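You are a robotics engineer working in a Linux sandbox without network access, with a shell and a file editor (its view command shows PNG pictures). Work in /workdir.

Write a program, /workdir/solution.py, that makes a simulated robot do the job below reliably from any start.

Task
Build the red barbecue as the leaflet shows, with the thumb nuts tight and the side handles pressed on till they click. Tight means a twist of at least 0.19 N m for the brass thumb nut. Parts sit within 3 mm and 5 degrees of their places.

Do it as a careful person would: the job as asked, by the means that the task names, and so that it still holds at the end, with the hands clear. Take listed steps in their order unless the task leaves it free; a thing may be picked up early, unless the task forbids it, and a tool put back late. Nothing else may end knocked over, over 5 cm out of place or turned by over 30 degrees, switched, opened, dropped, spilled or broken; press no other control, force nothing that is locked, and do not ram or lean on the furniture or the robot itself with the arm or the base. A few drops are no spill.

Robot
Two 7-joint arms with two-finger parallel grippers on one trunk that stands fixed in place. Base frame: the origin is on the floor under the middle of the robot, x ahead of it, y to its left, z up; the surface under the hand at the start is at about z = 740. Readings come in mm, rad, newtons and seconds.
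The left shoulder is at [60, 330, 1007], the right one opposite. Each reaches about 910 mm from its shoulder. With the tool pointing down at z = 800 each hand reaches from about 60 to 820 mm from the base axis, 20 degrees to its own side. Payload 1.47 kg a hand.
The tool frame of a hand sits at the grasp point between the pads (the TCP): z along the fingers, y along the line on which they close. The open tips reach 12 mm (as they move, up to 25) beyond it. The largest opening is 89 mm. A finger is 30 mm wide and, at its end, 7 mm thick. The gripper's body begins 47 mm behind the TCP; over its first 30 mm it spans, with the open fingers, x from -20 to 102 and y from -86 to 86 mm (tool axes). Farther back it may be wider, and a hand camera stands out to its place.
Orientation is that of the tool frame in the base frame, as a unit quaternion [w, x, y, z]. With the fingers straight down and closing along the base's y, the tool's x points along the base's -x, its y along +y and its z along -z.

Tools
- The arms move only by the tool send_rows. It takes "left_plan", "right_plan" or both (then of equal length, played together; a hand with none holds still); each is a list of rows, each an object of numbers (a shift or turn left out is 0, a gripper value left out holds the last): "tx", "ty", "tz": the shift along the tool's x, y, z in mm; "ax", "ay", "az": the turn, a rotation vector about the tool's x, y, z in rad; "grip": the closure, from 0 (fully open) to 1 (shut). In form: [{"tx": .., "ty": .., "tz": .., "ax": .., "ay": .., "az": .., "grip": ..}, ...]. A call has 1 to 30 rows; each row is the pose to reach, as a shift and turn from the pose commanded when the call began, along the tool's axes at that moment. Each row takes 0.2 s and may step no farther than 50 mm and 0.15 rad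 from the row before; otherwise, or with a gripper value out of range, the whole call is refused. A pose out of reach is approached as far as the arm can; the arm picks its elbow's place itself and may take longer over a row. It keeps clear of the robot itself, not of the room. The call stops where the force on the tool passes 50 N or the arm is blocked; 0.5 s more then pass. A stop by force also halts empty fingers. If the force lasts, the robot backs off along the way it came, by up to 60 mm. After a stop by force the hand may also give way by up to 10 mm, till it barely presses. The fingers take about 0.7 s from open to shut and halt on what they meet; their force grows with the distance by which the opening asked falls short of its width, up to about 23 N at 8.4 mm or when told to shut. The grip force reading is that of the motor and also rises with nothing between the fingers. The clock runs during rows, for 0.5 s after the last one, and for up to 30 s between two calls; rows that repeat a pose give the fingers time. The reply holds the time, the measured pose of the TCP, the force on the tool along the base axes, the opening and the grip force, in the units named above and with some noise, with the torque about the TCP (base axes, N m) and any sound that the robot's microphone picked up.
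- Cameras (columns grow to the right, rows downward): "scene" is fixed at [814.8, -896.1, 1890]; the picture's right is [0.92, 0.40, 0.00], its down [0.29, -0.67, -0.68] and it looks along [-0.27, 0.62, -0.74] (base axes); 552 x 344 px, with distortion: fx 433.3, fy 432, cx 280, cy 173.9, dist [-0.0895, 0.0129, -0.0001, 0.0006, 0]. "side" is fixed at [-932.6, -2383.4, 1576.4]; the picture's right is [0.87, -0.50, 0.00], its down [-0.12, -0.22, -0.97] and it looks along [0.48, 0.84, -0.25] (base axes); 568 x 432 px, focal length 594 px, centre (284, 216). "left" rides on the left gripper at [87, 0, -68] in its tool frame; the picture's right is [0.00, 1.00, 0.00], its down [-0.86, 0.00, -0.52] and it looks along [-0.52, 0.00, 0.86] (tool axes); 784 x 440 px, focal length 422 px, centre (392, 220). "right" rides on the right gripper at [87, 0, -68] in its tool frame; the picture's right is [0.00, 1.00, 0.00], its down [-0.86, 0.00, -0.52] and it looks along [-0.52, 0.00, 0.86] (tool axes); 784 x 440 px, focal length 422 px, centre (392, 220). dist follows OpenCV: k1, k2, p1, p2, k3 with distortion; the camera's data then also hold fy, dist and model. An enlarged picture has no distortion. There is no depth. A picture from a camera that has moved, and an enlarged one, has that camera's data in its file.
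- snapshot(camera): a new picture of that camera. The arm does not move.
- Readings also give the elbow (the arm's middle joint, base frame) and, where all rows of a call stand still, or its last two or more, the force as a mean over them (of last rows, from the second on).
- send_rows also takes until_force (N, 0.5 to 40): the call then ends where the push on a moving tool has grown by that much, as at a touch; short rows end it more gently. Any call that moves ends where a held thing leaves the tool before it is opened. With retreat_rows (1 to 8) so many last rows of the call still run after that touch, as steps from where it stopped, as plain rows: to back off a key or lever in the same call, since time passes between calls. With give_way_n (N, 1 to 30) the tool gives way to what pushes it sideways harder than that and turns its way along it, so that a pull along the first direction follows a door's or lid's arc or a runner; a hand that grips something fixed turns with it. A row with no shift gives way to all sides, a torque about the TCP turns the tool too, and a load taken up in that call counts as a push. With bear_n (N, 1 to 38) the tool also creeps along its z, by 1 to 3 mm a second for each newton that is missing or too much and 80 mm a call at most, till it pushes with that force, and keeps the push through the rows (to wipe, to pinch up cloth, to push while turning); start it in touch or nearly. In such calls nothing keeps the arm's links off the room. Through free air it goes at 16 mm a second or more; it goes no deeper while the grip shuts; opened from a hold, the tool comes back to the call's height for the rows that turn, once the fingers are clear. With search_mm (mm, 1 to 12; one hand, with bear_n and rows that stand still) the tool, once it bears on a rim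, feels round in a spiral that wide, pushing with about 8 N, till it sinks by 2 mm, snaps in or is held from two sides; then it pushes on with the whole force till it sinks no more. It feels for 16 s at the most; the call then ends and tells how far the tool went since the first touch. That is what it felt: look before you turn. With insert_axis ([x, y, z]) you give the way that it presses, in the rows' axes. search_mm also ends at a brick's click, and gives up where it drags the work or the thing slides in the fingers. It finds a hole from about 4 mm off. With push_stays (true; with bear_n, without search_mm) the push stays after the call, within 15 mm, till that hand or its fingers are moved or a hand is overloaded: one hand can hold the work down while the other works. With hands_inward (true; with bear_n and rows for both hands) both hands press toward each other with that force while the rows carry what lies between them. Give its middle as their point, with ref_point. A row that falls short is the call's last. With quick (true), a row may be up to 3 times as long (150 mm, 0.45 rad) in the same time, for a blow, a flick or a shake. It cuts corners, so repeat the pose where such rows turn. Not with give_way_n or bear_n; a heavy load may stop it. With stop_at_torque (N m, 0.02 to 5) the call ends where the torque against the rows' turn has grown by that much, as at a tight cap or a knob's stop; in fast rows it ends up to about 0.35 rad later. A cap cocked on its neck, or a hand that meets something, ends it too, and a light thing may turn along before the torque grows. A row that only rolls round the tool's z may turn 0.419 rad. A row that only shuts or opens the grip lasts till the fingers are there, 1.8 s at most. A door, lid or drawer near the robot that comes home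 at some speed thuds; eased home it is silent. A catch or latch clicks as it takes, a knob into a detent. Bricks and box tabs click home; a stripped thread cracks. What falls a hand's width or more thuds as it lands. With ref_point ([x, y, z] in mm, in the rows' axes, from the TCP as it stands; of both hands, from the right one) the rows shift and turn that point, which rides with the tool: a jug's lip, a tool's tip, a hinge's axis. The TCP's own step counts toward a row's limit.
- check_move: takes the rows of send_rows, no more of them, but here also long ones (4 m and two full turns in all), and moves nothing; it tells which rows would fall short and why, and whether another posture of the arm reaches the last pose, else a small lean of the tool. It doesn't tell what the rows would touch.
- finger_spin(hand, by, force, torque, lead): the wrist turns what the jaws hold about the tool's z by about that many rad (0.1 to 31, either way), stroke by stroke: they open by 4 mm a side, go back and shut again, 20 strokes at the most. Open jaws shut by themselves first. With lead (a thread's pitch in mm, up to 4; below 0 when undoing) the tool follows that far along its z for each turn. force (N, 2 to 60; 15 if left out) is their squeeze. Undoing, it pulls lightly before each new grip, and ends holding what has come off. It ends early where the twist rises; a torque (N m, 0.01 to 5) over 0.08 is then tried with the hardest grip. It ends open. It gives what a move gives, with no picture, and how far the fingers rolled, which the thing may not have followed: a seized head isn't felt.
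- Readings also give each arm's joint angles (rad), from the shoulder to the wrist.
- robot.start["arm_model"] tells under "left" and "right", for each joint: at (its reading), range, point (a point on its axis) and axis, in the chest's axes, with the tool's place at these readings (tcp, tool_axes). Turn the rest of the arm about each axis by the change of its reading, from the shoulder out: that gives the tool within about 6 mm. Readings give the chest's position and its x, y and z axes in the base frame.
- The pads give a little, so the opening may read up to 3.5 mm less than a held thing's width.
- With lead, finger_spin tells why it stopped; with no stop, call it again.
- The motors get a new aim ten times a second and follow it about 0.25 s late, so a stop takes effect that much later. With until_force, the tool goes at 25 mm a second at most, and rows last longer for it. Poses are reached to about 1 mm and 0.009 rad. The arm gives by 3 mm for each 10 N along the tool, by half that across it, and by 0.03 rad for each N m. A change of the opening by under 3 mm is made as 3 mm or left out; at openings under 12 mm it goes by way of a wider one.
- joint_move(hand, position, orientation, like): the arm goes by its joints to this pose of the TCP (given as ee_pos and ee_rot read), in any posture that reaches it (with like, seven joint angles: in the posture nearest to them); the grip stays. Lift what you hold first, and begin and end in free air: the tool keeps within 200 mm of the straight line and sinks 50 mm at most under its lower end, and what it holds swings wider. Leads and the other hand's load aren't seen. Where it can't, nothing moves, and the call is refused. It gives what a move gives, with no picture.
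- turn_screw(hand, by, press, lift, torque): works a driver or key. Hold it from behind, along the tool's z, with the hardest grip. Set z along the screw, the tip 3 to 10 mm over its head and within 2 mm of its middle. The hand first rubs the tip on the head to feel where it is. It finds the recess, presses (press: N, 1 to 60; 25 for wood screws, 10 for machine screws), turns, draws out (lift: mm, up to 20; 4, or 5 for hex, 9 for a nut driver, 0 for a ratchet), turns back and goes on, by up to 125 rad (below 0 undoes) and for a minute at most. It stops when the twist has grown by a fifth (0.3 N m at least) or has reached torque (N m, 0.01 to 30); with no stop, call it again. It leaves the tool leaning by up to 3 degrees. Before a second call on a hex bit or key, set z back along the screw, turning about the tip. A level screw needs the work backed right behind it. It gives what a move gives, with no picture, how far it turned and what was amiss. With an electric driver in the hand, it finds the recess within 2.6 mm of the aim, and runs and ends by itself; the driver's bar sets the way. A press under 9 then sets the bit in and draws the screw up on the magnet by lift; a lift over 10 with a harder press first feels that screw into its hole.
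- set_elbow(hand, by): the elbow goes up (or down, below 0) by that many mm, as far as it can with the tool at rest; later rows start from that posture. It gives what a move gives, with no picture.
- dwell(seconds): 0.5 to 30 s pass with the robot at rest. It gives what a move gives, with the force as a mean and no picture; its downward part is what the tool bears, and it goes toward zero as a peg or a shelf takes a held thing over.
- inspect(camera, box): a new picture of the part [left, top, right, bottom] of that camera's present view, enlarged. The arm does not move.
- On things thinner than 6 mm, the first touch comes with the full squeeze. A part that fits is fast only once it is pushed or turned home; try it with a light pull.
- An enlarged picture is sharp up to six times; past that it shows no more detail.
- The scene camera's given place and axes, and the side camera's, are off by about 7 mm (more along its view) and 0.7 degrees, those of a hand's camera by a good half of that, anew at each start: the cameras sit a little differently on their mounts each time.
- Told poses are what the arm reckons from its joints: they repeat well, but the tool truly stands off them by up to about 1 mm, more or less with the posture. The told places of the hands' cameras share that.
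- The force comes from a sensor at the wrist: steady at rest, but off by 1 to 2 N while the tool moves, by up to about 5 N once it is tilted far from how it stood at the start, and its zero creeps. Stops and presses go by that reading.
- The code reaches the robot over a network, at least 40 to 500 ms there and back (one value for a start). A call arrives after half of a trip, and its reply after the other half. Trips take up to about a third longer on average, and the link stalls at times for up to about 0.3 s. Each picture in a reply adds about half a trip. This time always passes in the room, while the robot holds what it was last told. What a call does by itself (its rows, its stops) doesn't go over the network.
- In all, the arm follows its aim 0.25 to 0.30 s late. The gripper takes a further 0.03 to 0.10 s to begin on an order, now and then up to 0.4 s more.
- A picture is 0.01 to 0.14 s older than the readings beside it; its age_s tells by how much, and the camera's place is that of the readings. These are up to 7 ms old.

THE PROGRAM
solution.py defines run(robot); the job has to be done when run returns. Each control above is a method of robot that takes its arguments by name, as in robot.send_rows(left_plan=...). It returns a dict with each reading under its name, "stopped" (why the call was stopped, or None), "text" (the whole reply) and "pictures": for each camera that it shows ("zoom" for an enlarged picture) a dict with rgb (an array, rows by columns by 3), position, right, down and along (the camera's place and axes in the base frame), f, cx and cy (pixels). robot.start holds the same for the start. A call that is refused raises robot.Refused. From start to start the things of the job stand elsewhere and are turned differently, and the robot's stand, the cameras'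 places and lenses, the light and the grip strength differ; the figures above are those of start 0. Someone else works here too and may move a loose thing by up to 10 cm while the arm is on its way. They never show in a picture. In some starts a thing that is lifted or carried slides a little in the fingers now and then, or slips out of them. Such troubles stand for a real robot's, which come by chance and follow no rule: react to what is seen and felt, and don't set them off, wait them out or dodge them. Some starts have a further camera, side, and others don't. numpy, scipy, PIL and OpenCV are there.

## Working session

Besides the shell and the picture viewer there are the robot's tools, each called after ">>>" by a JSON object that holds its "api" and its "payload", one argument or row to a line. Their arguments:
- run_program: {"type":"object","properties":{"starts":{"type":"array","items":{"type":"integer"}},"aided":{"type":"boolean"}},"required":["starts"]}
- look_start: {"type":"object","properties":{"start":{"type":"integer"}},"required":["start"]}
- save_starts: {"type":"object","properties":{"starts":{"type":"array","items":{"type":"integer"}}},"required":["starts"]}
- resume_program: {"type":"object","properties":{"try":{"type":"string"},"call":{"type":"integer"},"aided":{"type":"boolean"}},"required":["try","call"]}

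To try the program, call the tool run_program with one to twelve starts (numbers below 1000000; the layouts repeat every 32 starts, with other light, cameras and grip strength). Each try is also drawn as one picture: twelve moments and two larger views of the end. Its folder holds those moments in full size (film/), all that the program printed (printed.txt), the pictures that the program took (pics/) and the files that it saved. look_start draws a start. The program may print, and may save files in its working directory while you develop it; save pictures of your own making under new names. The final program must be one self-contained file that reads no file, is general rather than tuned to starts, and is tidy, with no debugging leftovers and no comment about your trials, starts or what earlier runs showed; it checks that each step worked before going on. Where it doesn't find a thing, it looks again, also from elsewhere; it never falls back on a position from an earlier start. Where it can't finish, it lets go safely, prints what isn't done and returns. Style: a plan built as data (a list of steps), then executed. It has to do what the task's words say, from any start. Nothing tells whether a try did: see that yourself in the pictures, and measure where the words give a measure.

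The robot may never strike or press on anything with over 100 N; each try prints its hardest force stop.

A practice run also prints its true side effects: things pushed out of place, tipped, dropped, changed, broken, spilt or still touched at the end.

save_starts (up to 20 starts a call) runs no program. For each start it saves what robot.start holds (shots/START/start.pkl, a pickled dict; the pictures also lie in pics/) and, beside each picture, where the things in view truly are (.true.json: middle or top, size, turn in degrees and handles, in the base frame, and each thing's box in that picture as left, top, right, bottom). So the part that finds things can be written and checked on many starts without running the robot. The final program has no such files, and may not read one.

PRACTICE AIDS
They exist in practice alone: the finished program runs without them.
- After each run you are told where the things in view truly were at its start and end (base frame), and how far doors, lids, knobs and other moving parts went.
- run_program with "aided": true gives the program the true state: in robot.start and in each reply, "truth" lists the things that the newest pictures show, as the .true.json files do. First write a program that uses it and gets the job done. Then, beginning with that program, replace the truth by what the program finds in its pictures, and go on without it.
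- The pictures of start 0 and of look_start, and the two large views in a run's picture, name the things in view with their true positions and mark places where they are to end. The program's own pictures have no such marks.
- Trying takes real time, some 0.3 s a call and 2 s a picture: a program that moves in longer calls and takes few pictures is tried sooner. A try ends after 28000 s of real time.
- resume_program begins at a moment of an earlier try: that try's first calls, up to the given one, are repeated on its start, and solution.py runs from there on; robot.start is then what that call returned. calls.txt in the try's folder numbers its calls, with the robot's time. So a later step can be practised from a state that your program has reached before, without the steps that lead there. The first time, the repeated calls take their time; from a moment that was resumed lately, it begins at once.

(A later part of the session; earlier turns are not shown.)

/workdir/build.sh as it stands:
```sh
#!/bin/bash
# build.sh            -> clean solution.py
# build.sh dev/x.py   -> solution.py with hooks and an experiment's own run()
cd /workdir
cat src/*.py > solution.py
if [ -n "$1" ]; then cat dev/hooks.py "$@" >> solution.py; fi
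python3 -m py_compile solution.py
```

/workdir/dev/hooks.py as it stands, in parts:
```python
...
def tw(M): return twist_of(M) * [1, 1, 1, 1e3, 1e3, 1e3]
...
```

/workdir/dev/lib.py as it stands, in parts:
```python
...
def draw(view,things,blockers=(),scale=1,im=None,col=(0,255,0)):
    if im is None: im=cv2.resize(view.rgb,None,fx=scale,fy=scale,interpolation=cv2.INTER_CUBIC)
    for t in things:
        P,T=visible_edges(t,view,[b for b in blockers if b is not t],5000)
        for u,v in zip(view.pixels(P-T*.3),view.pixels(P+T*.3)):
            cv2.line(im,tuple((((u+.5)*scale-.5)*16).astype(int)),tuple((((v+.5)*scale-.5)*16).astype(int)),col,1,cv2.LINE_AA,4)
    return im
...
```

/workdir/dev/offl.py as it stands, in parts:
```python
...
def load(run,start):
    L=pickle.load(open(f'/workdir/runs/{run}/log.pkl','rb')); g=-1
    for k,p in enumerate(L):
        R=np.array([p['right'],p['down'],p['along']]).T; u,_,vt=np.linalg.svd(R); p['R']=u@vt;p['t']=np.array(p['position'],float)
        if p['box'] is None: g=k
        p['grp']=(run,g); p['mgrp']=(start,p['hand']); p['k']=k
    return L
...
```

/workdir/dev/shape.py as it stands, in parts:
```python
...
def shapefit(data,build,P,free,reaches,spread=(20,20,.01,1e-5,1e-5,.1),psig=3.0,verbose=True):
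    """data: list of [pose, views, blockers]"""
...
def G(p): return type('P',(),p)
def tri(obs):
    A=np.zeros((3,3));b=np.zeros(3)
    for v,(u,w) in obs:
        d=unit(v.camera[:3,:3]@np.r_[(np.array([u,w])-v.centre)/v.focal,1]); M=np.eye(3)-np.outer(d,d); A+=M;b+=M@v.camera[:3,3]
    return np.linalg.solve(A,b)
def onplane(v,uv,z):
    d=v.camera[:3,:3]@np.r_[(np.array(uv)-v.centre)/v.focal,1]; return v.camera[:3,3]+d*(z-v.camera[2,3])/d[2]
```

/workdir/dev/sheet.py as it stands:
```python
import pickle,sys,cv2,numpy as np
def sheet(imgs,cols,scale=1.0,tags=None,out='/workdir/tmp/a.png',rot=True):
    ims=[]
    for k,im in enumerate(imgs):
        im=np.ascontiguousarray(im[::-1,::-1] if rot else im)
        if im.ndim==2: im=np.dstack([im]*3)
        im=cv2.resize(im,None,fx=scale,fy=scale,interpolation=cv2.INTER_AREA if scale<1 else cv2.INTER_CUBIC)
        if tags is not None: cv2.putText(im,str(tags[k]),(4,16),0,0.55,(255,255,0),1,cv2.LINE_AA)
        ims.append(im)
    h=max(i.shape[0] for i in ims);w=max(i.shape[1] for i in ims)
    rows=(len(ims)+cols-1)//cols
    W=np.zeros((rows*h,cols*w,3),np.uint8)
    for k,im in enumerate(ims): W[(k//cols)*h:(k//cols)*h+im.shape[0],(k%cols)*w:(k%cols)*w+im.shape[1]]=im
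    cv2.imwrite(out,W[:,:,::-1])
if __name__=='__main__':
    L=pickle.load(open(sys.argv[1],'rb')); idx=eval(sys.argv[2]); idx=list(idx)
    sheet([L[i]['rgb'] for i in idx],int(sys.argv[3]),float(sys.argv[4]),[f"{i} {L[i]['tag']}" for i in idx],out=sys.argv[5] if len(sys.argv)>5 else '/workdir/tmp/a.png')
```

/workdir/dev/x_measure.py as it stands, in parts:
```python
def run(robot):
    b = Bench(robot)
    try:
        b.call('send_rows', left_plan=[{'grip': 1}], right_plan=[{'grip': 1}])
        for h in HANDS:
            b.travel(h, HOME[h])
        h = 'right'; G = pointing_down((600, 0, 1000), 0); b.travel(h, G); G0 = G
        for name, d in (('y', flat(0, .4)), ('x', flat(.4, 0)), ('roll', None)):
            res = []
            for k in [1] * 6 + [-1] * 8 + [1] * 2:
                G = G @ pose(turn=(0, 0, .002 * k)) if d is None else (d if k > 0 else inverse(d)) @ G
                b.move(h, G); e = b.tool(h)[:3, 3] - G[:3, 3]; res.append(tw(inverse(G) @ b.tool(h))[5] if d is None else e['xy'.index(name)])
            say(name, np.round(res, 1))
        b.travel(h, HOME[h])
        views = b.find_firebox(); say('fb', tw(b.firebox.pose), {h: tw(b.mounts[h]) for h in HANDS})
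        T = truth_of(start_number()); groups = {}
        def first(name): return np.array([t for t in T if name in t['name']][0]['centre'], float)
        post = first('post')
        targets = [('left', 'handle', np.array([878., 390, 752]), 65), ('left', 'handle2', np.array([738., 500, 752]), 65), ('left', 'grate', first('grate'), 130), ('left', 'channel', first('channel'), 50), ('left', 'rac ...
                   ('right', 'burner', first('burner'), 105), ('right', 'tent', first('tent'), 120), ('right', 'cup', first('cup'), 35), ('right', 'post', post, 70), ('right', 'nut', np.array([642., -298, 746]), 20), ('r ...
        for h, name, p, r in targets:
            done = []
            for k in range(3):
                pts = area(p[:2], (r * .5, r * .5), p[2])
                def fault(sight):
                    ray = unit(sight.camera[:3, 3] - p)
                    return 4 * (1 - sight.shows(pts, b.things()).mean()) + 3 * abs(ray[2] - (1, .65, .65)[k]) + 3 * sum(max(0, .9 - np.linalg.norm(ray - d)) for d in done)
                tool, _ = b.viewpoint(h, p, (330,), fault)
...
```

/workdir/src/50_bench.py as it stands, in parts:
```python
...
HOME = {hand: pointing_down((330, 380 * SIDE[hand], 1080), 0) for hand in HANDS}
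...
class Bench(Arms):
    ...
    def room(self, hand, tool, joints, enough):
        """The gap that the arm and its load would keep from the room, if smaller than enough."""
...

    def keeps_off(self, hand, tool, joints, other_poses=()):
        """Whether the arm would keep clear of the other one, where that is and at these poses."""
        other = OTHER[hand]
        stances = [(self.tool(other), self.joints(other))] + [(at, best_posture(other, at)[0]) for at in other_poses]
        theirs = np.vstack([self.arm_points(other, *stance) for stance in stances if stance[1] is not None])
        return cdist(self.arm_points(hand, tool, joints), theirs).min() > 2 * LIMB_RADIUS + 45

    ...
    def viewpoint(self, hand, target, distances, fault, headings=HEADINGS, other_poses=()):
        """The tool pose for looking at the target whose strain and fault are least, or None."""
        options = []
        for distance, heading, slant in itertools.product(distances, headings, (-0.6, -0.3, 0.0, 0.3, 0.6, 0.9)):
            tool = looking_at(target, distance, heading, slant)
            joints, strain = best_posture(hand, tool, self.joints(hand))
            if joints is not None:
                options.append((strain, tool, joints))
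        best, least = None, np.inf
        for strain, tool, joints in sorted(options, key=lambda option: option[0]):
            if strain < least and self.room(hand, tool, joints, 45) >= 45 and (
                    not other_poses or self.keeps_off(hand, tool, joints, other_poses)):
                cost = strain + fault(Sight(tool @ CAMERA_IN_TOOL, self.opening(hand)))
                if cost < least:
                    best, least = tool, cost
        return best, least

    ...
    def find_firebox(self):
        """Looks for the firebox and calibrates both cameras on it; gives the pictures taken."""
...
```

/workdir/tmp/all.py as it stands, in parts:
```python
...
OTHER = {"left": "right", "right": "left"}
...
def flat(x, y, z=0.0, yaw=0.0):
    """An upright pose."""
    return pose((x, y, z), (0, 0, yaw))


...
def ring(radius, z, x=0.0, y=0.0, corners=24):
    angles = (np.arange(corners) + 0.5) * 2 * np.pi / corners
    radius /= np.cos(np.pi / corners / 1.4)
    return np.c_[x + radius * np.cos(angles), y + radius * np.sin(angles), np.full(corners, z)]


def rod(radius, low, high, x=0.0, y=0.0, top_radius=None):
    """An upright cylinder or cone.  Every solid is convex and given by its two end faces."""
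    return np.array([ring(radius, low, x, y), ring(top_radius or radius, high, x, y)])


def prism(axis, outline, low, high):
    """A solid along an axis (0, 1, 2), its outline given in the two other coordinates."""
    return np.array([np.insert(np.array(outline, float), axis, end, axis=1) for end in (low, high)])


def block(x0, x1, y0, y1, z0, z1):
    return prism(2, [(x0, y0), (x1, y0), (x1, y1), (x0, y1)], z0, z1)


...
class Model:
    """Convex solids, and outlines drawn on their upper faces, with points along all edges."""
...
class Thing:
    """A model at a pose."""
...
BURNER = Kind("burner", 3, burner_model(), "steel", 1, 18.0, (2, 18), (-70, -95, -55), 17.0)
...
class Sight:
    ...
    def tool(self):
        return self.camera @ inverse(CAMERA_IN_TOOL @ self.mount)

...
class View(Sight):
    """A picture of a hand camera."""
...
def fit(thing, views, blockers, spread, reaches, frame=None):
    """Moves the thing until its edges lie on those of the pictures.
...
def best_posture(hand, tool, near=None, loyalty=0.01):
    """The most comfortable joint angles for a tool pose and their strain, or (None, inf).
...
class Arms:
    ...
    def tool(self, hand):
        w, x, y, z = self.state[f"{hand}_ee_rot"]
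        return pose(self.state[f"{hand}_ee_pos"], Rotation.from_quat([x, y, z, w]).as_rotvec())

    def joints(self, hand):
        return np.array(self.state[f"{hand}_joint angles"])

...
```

View /workdir/tmp/a.png

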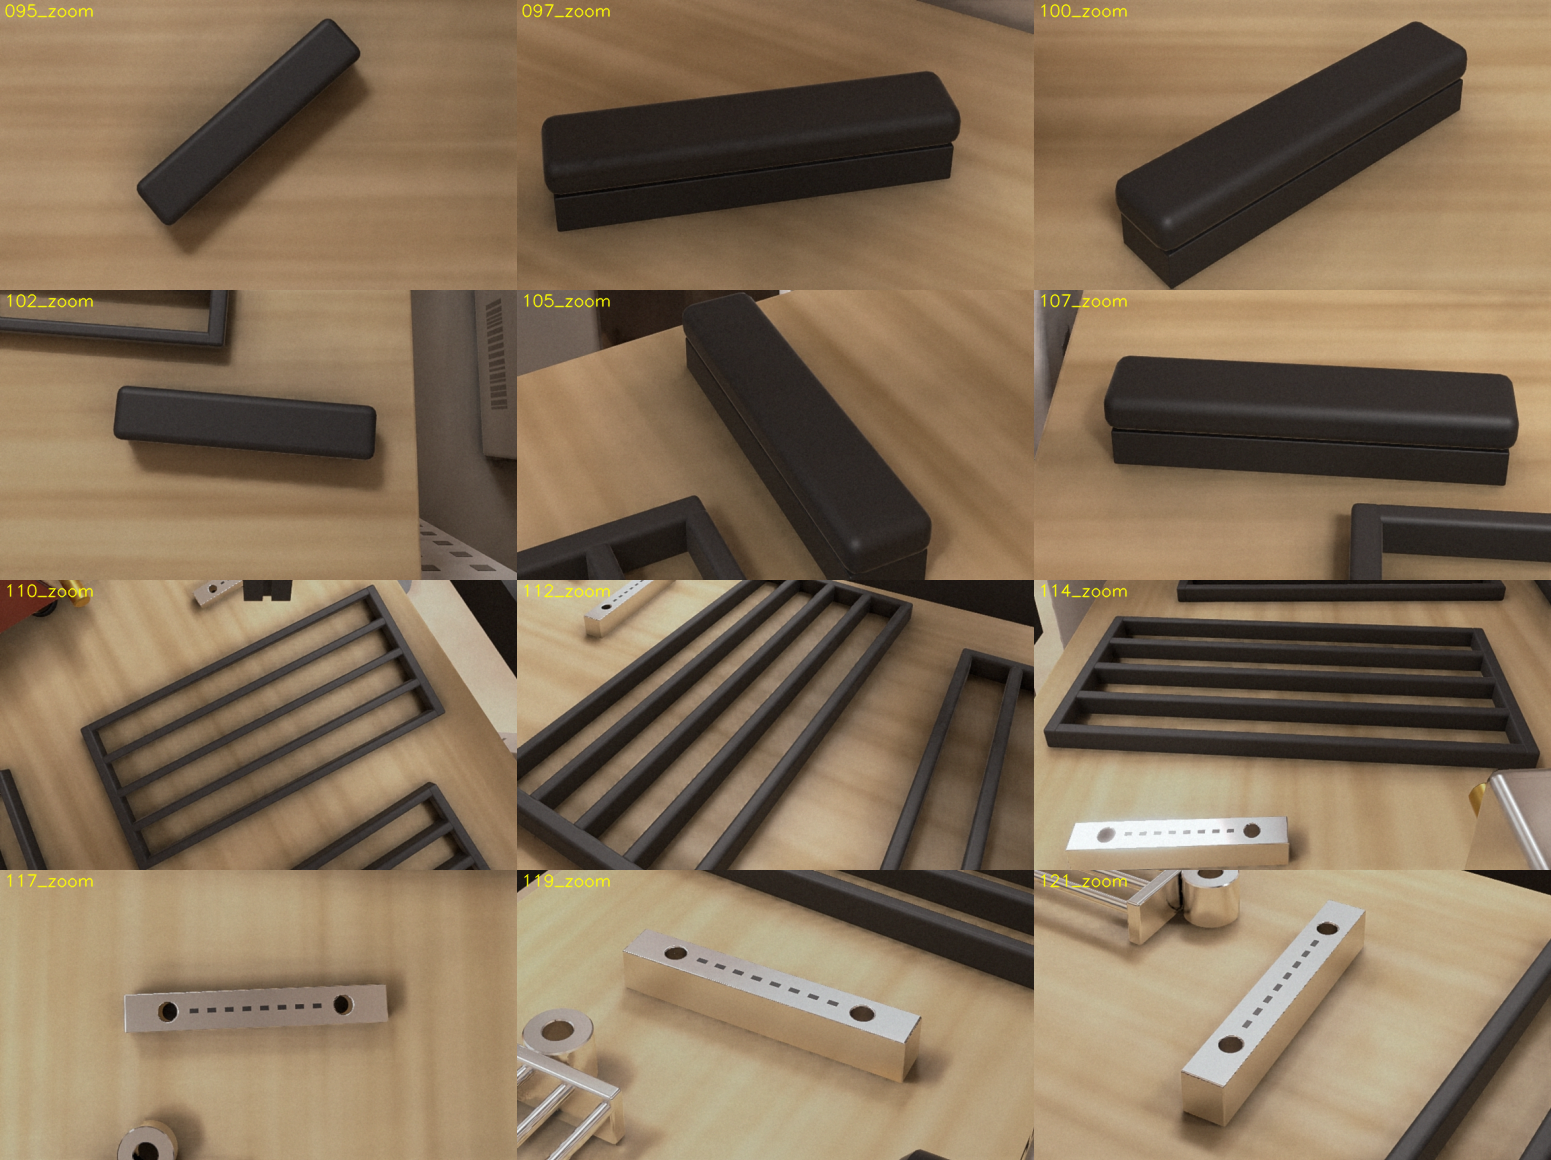

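View /workdir/tmp/layouts.png

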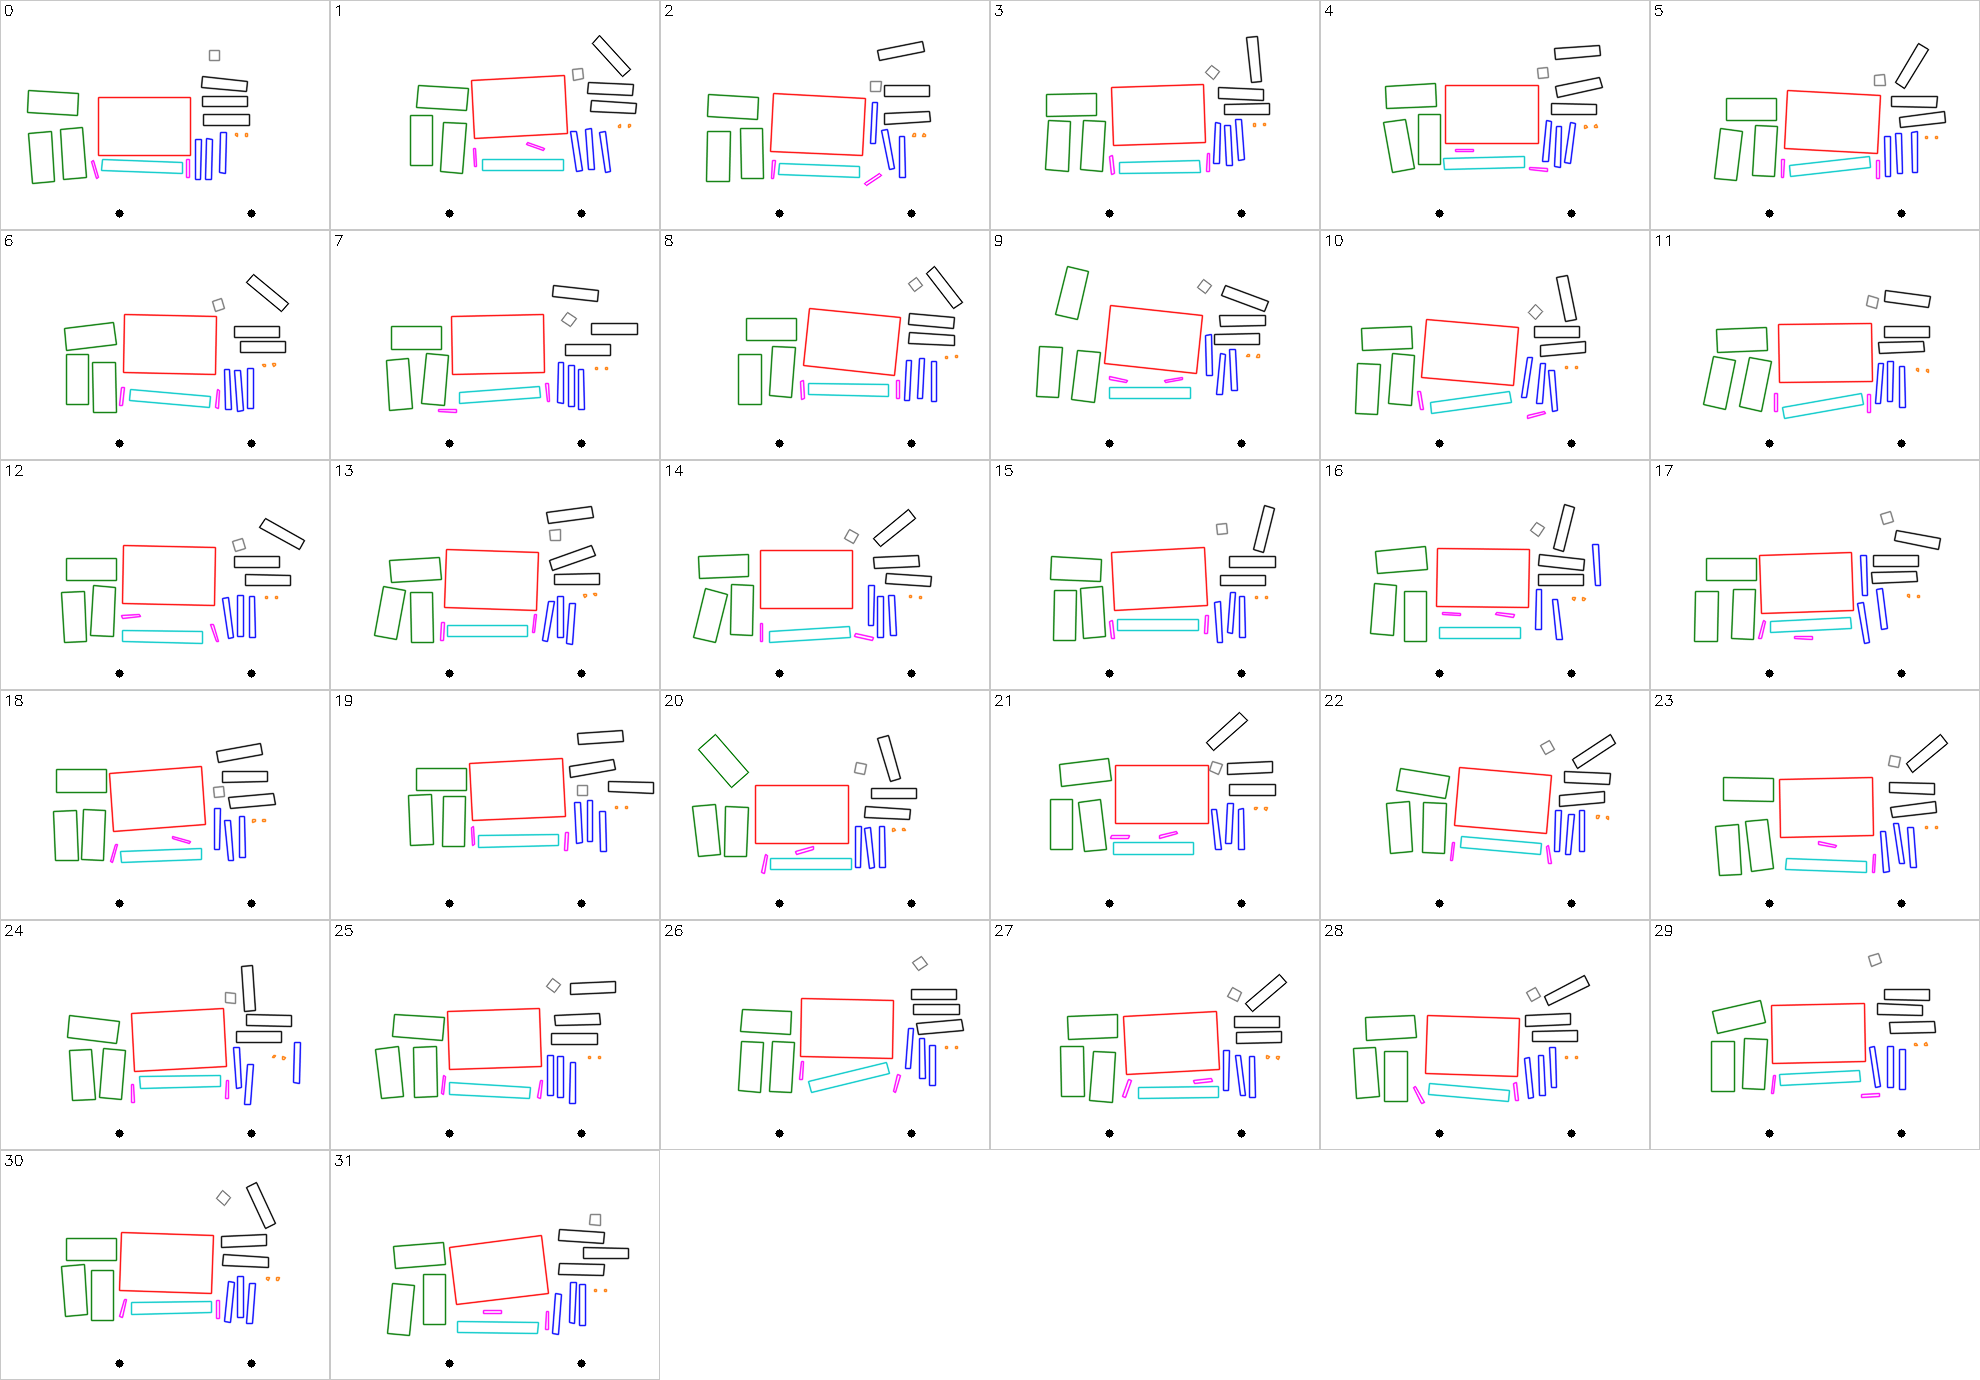

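```bash
cd /workdir && sed -n 50,75p runs/012_start65/calls.txt | cut -c1-160; python3 - <<'E'
import re
s=open('src/50_bench.py').read()
s=s.replace('''    def keeps_off(self, hand, tool, joints, other_poses=()):
        """Whether the arm would keep clear of the other one, where that is and at these poses."""
        other = OTHER[hand]
        stances = [(self.tool(other), self.joints(other))] + [(at, best_posture(other, at)[0]) for at in other_poses]
''','''    def keeps_off(self, hand, tool, joints, other_poses=()):
        """Whether the arm would keep clear of the other one, at these poses or else where that is."""
        other = OTHER[hand]
        stances = [(at, best_posture(other, at)[0]) for at in other_poses] or [(self.tool(other), self.joints(other))]
''')
s=s.replace('''            if strain < least and self.room(hand, tool, joints, 45) >= 45 and (
                    not other_poses or self.keeps_off(hand, tool, joints, other_poses)):''','''            if (strain < least and self.room(hand, tool, joints, 45) >= 45
                    and self.keeps_off(hand, tool, joints, other_poses or [HOME[OTHER[hand]]])):''')
open('src/50_bench.py','w').write(s)
s=open('dev/x_measure.py').read()
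a=s.index("        h = 'right'; G = pointing_down"); b=s.index("        views = b.find_firebox()")
s=s[:a]+s[b:]
a=s.index("        targets = ["); b=s.index("('right', 'burner'")
s=s[:a]+"        targets = [('left', 'rack', first('rack') + (0, 160, 0), 60), "+s[b:]
open('dev/x_measure.py','w').write(s)
E
./build.sh dev/x_measure.py
```

```text
50 59.1 s send_rows
51 60.1 s send_rows
52 61.1 s send_rows
53 63.6 s joint_move
54 65.5 s joint_move
55 65.5 s snapshot
56 69.6 s joint_move
57 69.7 s snapshot
58 74.7 s joint_move
59 74.8 s snapshot
60 77.8 s joint_move
61 77.8 s snapshot
62 79.9 s joint_move
63 80.0 s snapshot
64 81.7 s joint_move
65 81.8 s snapshot
66 84.5 s joint_move
67 84.6 s snapshot
68 89.0 s joint_move
69 89.1 s snapshot
70 91.8 s joint_move
71 91.9 s snapshot
72 94.8 s joint_move
73 94.9 s snapshot
74 97.1 s joint_move
75 97.2 s snapshot
```

>>> {"api": "run_program", "payload": {
  "starts": [65]
}}

```text
start 65: the program ran to its end; ended at 120 s after 75 calls; force stops 0; side effects: none; picture: runs/013_start65/film.png
truly, at the start (base frame, mm): red firebox middle [591.0, -23.0, 796.0], turned -87.0 degrees; short burner tube middle [368.0, -307.0, 749.0], turned -81.0 degrees; short heat tent middle [588.0, -492.0, 750.0], turned -3.0 degrees; narrow iron grate middle [386.0, 309.0, 746.0], turned -94.0 degrees; short burner tube middle [379.0, -375.0, 749.0], turned -85.0 degrees; short heat tent middle [681.0, -478.0, 750.0], turned -3.0 degrees; narrow iron grate middle [424.0, 467.0, 746.0], turned -90.0 degrees; short burner tube middle [365.0, -451.0, 749.0], turned -82.0 degrees; short heat tent middle [844.0, -482.0, 750.0], turned -47.0 degrees; narrow iron grate middle [635.0, 363.0, 746.0], turned -4.0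 degrees; flame channel middle [339.0, 200.0, 747.0], turned 2.0 degrees; rack post middle [494.0, -523.0, 806.0], turned -88.0 degrees; flame channel middle [393.0, -104.0, 747.0], turned -110.0 degrees; rack post middle [496.0, -573.0, 806.0], turned -88.0 degrees; warming rack middle [302.0, -40.0, 748.0], turned -90.0 degrees; grease cup middle [754.0, -315.0, 761.0], turned 99.0 degrees
truly, at the end (base frame, mm): red firebox middle [591.0, -23.0, 796.0], turned -87.0 degrees; short burner tube middle [368.0, -307.0, 749.0], turned -81.0 degrees; short heat tent middle [588.0, -492.0, 750.0], turned -3.0 degrees; narrow iron grate middle [386.0, 309.0, 746.0], turned -94.0 degrees; short burner tube middle [379.0, -375.0, 749.0], turned -85.0 degrees; short heat tent middle [681.0, -478.0, 750.0], turned -3.0 degrees; narrow iron grate middle [424.0, 467.0, 746.0], turned -90.0 degrees; short burner tube middle [365.0, -451.0, 749.0], turned -82.0 degrees; short heat tent middle [844.0, -482.0, 750.0], turned -47.0 degrees; narrow iron grate middle [635.0, 363.0, 746.0], turned -4.0 degrees; flame channel middle [339.0, 200.0, 747.0], turned 2.0 degrees; rack post middle [494.0, -523.0, 806.0], turned -88.0 degrees; flame channel middle [393.0, -104.0, 747.0], turned -110.0 degrees; rack post middle [496.0, -573.0, 806.0], turned -88.0 degrees; warming rack middle [302.0, -40.0, 748.0], turned -90.0 degrees; grease cup middle [754.0, -315.0, 761.0], turned 99.0 degrees
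```

```bash
cd /workdir && tail -5 runs/013_start65/dev.txt; cat >> dev/lib.py <<'E'
def load_run(run):
    """state and views (dict by my call number) of a run"""
    d=glob.glob(f'/workdir/runs/{run}*')[0]; S=pickle.load(open(d+'/state.pkl','rb'))
    fs=[f for f in sorted(glob.glob(d+'/pics/*.png'),key=lambda f:int(os.path.basename(f).split('_')[0])) if not os.path.basename(f).startswith('000')]
    class Lazy(dict):
        def __missing__(self,n):
            k=[v['n'] for v in S['views']].index(n); v=S['views'][k]; T=v['told']
            pic=dict(rgb=np.ascontiguousarray(cv2.imread(fs[k])[:,:,::-1]),position=T[:3,3],right=T[:3,0],down=T[:3,1],along=T[:3,2],f=v['focal'],cx=v['centre'][0]+.5,cy=v['centre'][1]+.5)
            w=View(pic,v['hand'],v['opening'],S['mounts'][v['hand']]); w.n=n; w.file=fs[k]; self[n]=w; return w
    S['ns']=[v['n'] for v in S['views']]
    return S,Lazy()
E
python3 - <<'E'
import sys; sys.path.insert(0,'dev')
from lib import *
S,V=load_run('013'); print(S['groups'])
ns=sum(S['groups'].values(),[])
sheet([V[n].rgb for n in ns[:12]],3,0.66,ns[:12],rot=False)
sheet([V[n].rgb for n in ns[12:]],3,0.66,ns[12:],out='tmp/b.png',rot=False)
E
```

```text
[66] travel right [ 394. -697.  944.] err [0.77 0.  ] q [-1.2  0.5  0.2  1.5  0.2  1.6  0.6] t=108
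[68] travel right [ 543. -548.  944.] err [1.03 0.  ] q [-0.4  0.7  0.   1.1 -0.2  1.8 -0.3] t=111
[70] travel left [ 300.  398. 1064.] err [0.7 0. ] q [-0.1 -0.8  0.4  2.6 -0.5  1.5 -1.4] t=113
[72] travel left [ 600.  398. 1064.] err [0.3 0. ] q [ 0.6  0.3 -0.5  1.6 -0.6  1.4 -1.3] t=116
[74] travel left [ 522.   -0. 1095.] err [0.69 0.01] q [-0.8 -1.1  1.4  2.4  0.1 -0.1  1. ] t=120
{'rack': [28, 30, 32], 'burner': [35, 37, 39], 'tent': [41, 43, 45], 'cup': [47, 49, 51], 'post': [53, 55, 57], 'nut': [59, 61, 63], 'board': [65, 67, 69], 'shelf': [71, 73], 'leaflet': [75]}
```

View /workdir/tmp/a.png

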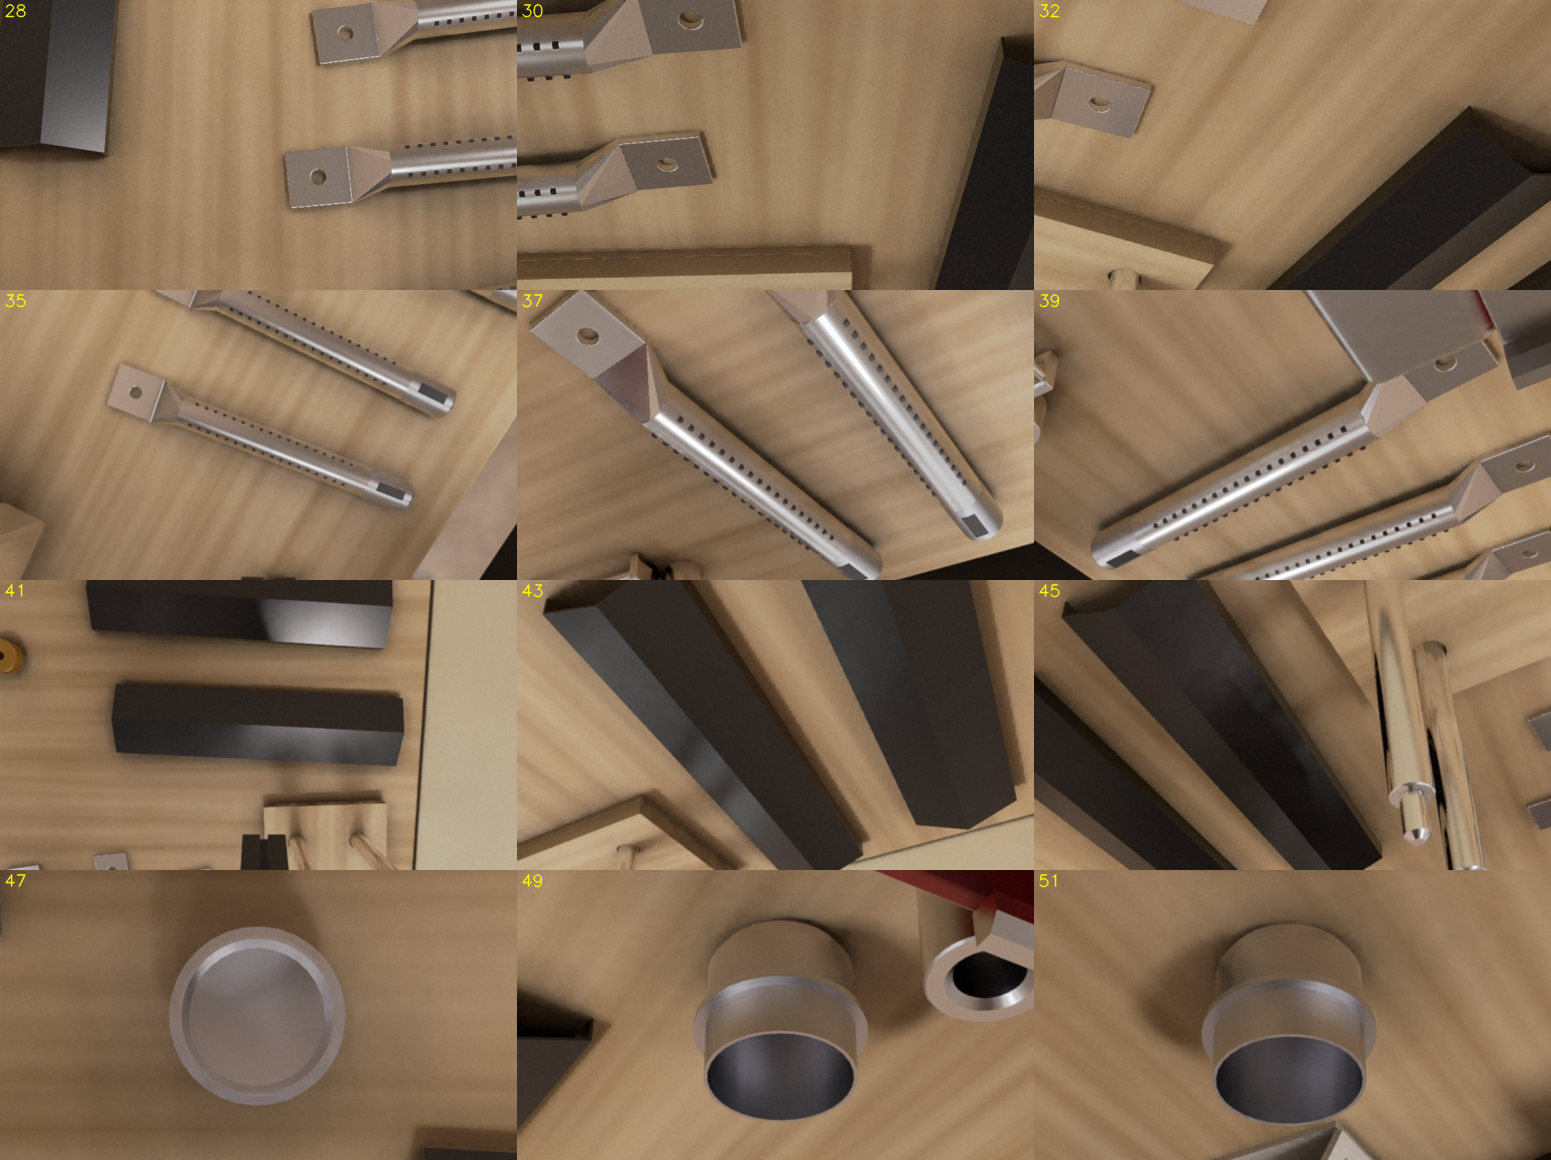

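View /workdir/tmp/b.png

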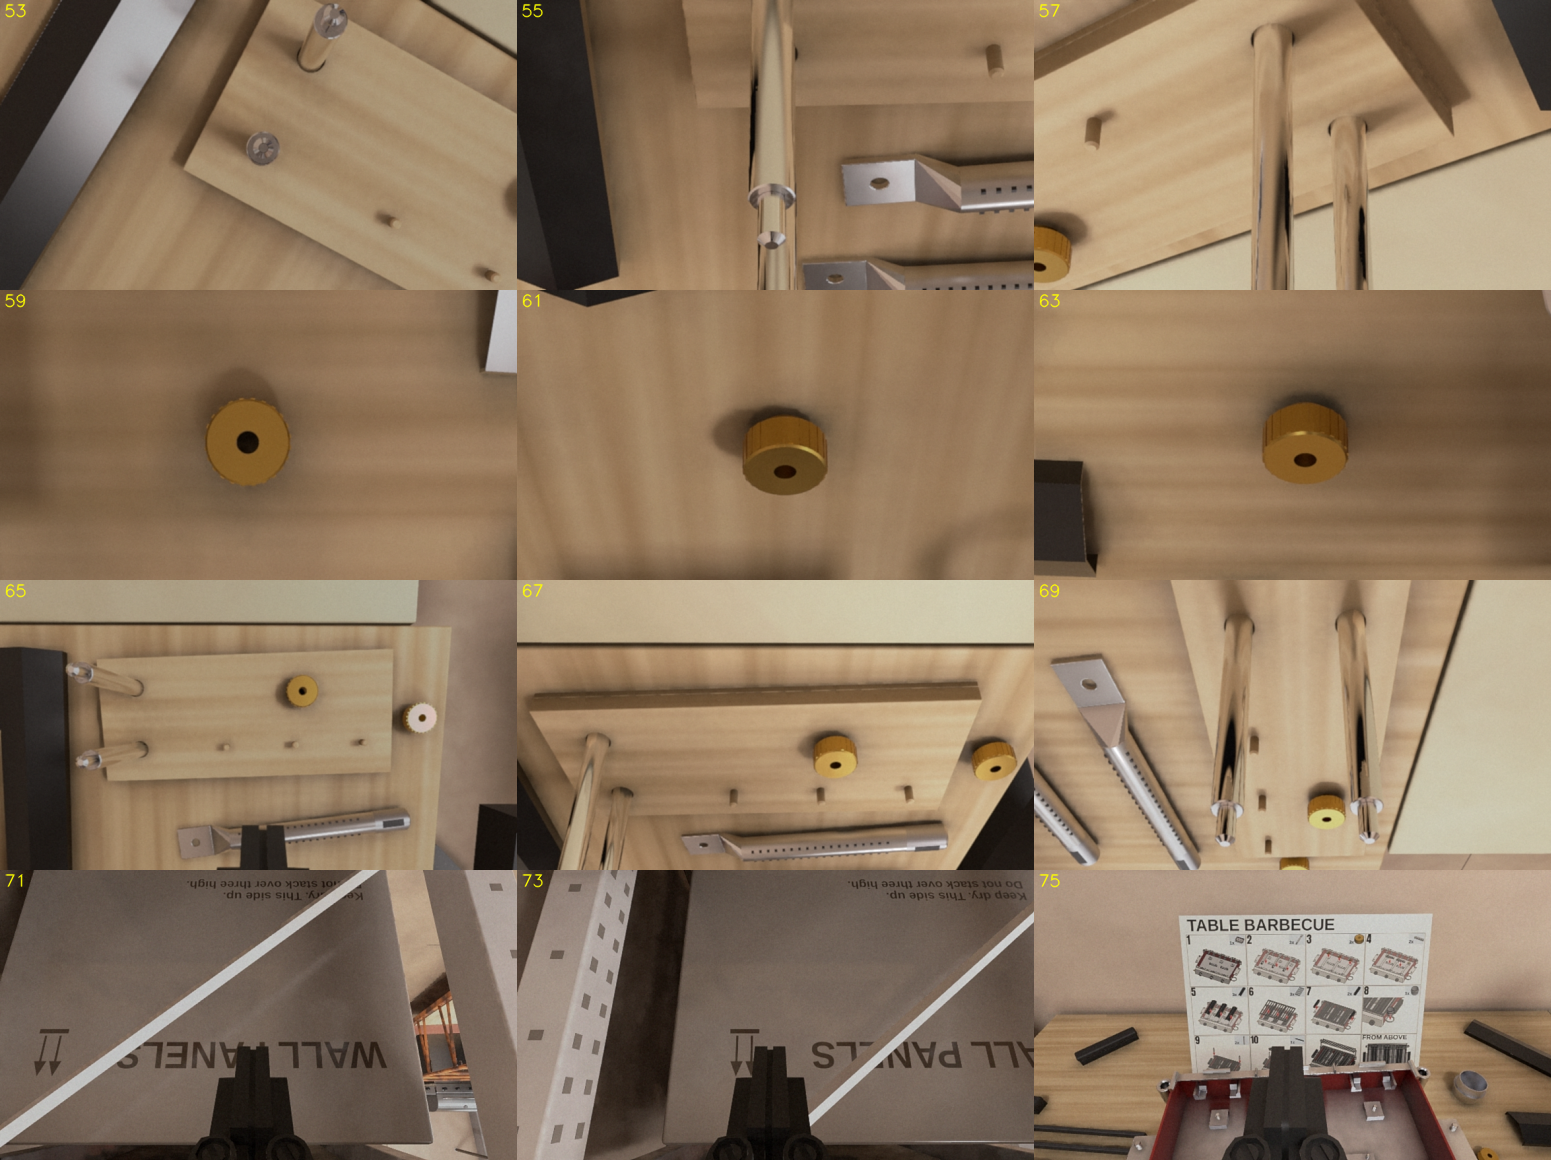

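```bash
cd /workdir && cat > tmp/f4.py <<'E'
import sys; sys.path.insert(0,'dev')
from shape import *
S,V=load_run('013'); g=S['groups']; S2,V2=load_run('012'); print(S2['ns'])
ims=[]
def show(vs,m,T):
    for v in vs: ims.append(draw(v,[Thing(m,T)]))
# nut
def nut(p):
    p=G(p); return Model([rod(p.r,0,p.h)],[ring(p.hr,p.h)],.5)
vs=[V[n] for n in g['nut']]
c=tri([(vs[0],(375,230)),(vs[1],(406,275)),(vs[2],(411,257))]); print('nut top',c)
d=[[flat(*c[:2],740),vs,[]]]; P=shapefit(d,nut,dict(r=12,h=c[2]-740,hr=3),['r','h','hr'],(2,1,.5,.3),spread=(5,5,.7,1e-5,1e-5,1e-5)); print(d[0][0][:3,3]); show(vs,nut(P),d[0][0])
# cup
def cup(p):
    p=G(p); return Model([rod(p.r0,0,p.f0),rod(p.rf,p.f0,p.f1),rod(p.r,p.f1,p.h)],[ring(p.ri,p.h)],.5)
vs=[V[n] for n in g['cup']]
d=[[flat(754,-315,740),vs,[]]]; P=shapefit(d,cup,dict(r0=22,r=22,rf=25.5,f0=20,f1=23,h=42,ri=21),['r0','r','rf','f0','f1','h','ri'],(2,1,.5,.3),spread=(5,5,.7,1e-5,1e-5,1e-5)); print(d[0][0][:3,3]); show(vs,cup(P),d[0][0])
# handle
def handle(p):
    p=G(p); c=p.c
    prof=[(-p.w,p.z0+1),(p.w,p.z0+1),(p.w,p.h-c),(p.w-c*.3,p.h-c*.3),(p.w-c,p.h),(-p.w+c,p.h),(-p.w+c*.3,p.h-c*.3),(-p.w,p.h-c)]
    return Model([block(-p.l0,p.l0,-p.w0,p.w0,0,p.z0),prism(0,prof,-p.l,p.l)],[],1)
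vs=[V2[n] for n in S2['ns'][11:14]]; vs2=[V2[n] for n in S2['ns'][14:17]]
def st(v,a,b):
    A,B=(onplane(v,(784-x/.66,440-y/.66),762) for x,y in (a,b)); print(np.linalg.norm(A-B)); return flat(*(A+B)[:2]/2,740,np.arctan2(*(B-A)[1::-1]))
d=[[st(vs[0],(152,207),(345,35)),vs,[]],[st(vs2[0],(117,122),(376,142)),vs2,[]]]
P=shapefit(d,handle,dict(w=11,h=25,c=3,l=54,l0=52,w0=10,z0=12),['w','h','l','l0','w0','z0'],(3,2,1,.5,.3),spread=(5,5,.7,1e-5,1e-5,.1)); print(d[0][0][:3,3],d[1][0][:3,3]); show(vs,handle(P),d[0][0]);show(vs2,handle(P),d[1][0])
sheet(ims,3,.66,rot=False)
E
python3 tmp/f4.py
```

```text
[55, 57, 59, 61, 63, 65, 67, 69, 71, 73, 75, 77, 79, 81, 83, 85, 87, 89, 91, 93, 95, 97, 99]
nut top [ 639.35 -294.35  755.42]
r=11.98, h=11.18, hr=3.01 match 0.71
[ 639.22 -294.37  744.12]
r0=21.81, r=20.94, rf=25.54, f0=23.51, f1=23.57, h=39.52, ri=20.89 match 0.73
[ 752.89 -313.9   742.91]
113.87231440068503
114.87009735097809
w=12.23, h=22.66, l=57.39, l0=55.88, w0=11.15, z0=13.09 match 0.71
[869.18 386.7  739.57] [734.96 494.19 739.62]
```

View /workdir/tmp/a.png

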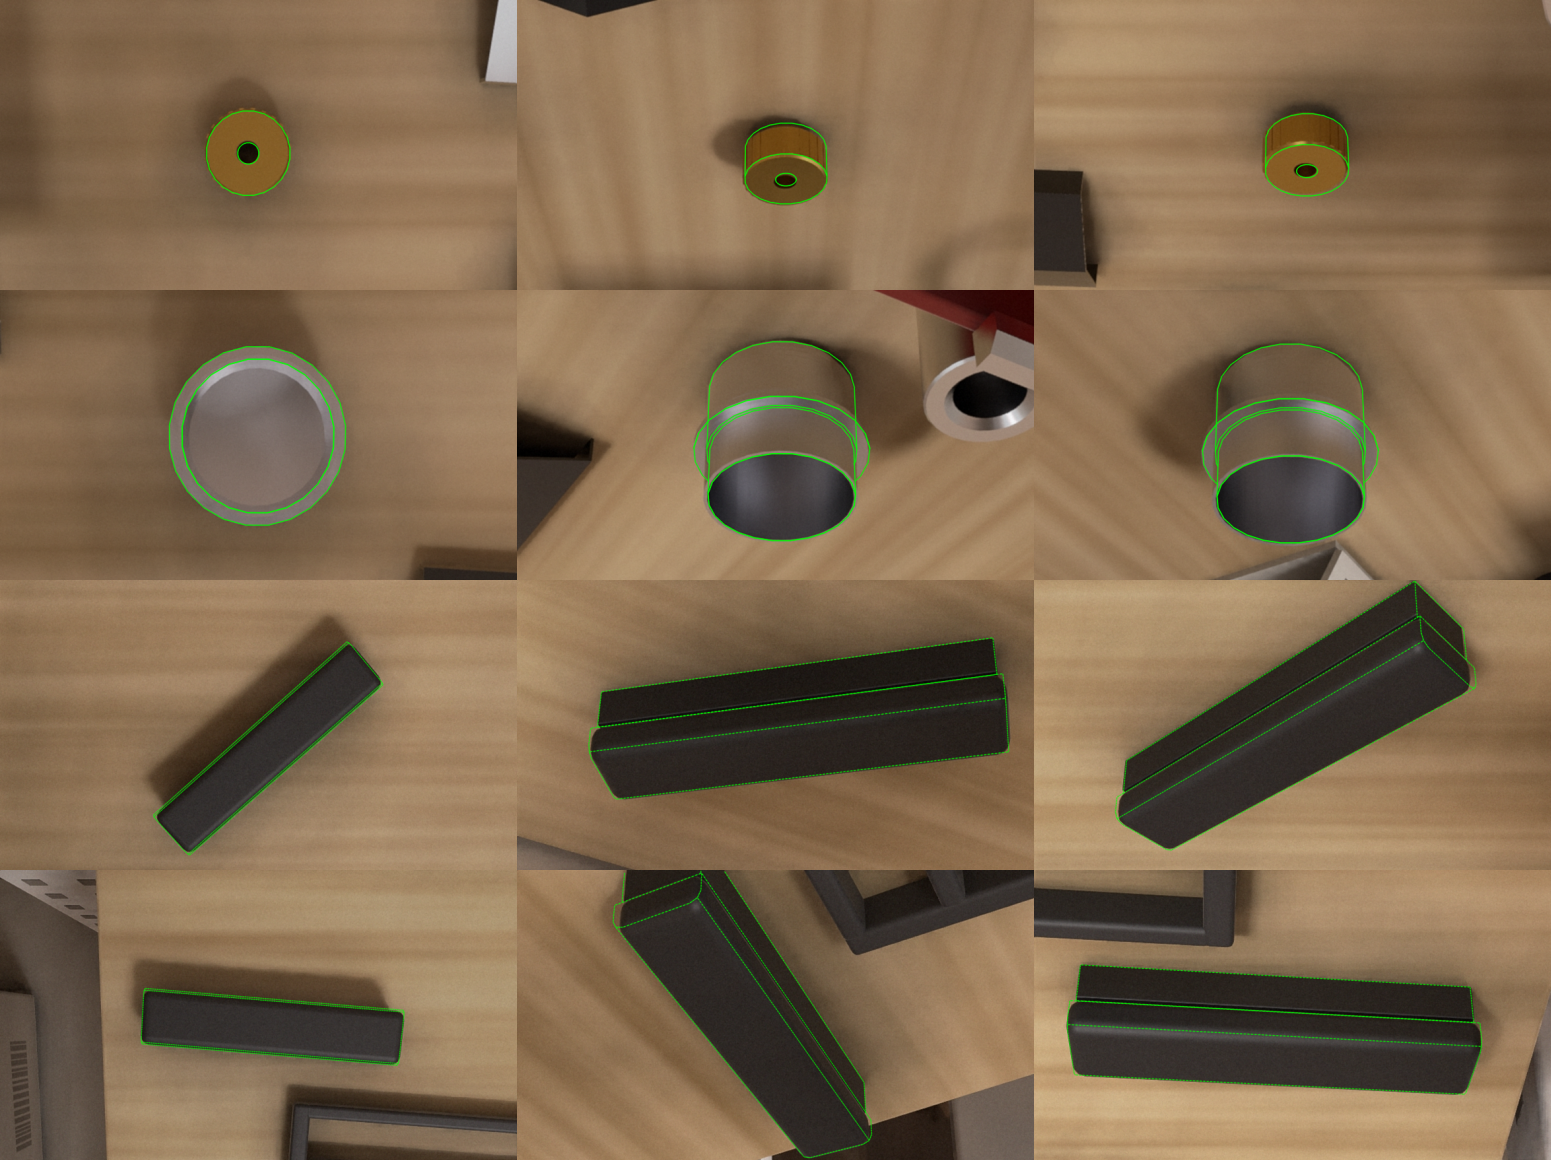

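```bash
cd /workdir && cat > tmp/f5.py <<'E'
import sys; sys.path.insert(0,'dev')
from shape import *
S,V=load_run('013'); g=S['groups']
ims=[]
def show(vs,m,T):
    for v in vs: ims.append(draw(v,[Thing(m,T)]))
def px(x,y,k): return ((x-517*(k%3))/.66,(y-290*(k//3))/.66)
v65,v67,v69=[V[n] for n in g['board']]
for name,a,b in (('c1',(98,659),(530,710)),('c2',(393,650),(981,700)),('peg1',(226,748),(733,801)),('peg2',(295,745),(821,798)),('peg3',(363,742),(910,797)),('hole1',(135,688),(599,742)),('hole2',(139,750),(622,793)),('nut',(302,691),(836,765)),('nut2',(422,717),(996,768))):
    print(name,tri([(v65,px(*a,6)),(v67,px(*b,7))]))
print('c3',onplane(v65,px(390,772,6),758),onplane(v65,px(108,781,6),758))
def board(p):
    p=G(p)
    post=lambda y:[rod(p.r,p.h,p.sh,p.px,y),rod(p.pr,p.sh,p.top-3,p.px,y),rod(p.pr,p.top-3,p.top,p.px,y,1.6)]
    return Model([block(-p.l,p.l,-p.w,p.w,0,p.h)]+post(25)+post(-25)+[rod(2.4,p.h,p.pt,p.p0+k*p.dp,p.py) for k in range(3)],[],1)
vs=[V[n] for n in g['board']+g['post']]
d=[[flat(405,-552,740,.035),vs,[]]]
P=shapefit(d,board,dict(l=120,w=50,h=18,r=6,sh=112,top=128,pr=3.6,px=90,pt=30,p0=-95,dp=55,py=25),['l','w','h','r','sh','top','pr','px','pt','p0','dp','py'],(4,3,2,1,.5,.3),spread=(5,5,.01,1e-5,1e-5,.03)); print(tw(d[0][0])); show(vs,board(P),d[0][0])
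def tent(p):
    p=G(p); return Model([prism(0,[(-p.w,0),(p.w,0),(p.w,p.s),(0,p.h),(-p.w,p.s)],-p.l,p.l)],[],1)
vs=[V[n] for n in g['tent']]
d=[[flat(588,-492,740,np.radians(87)),vs,[]],[flat(681,-478,740,np.radians(87)),vs,[]]]
P=shapefit(d,tent,dict(l=113,w=27,h=20,s=7),['l','w','h','s'],(3,2,1,.5,.3),spread=(5,5,.3,1e-5,1e-5,.03)); print(tw(d[0][0])); show(vs,tent(P),d[0][0])
vs=[V[n] for n in g['burner']]
r=fit(Thing(BURNER.model,flat(368,-307,740,np.radians(9))@flat(86,0)),vs,[],(5,5,1,.03,.01,.03),(3,2,1,.5,.3)); print(tw(r.pose),r.match); show(vs,BURNER.model,r.pose)
sheet(ims,3,.66,rot=False)
E
python3 tmp/f5.py
```

```text
c1 [ 524.21 -596.3   754.28]
c2 [ 285.83 -603.7   754.16]
peg1 [ 420.19 -525.14  762.49]
peg2 [ 363.84 -527.7   761.9 ]
peg3 [ 308.19 -530.39  762.91]
hole1 [ 494.12 -573.23  756.06]
hole2 [ 493.4  -522.75  754.55]
nut [ 359.62 -570.14  769.93]
nut2 [ 259.21 -550.61  756.01]
c3 [ 283.4  -505.27  758.  ] [ 519.65 -496.94  758.  ]
l=120.09, w=49.98, h=14.49, r=4.44, sh=112.38, top=128.65, pr=0.01, px=90.57, pt=22.26, p0=-94.99, dp=56.11, py=24.53 match 0.56
[ 403.9  -550.42  740.16    0.      0.01   38.58]
l=112.77, w=26.94, h=19.62, s=8.63 match 0.77
[ 587.37 -491.07  741.44    0.     -0.   1525.56]
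[ 452.4  -291.46  741.47    0.8    -5.88  166.43] 0.5163179288700525
```

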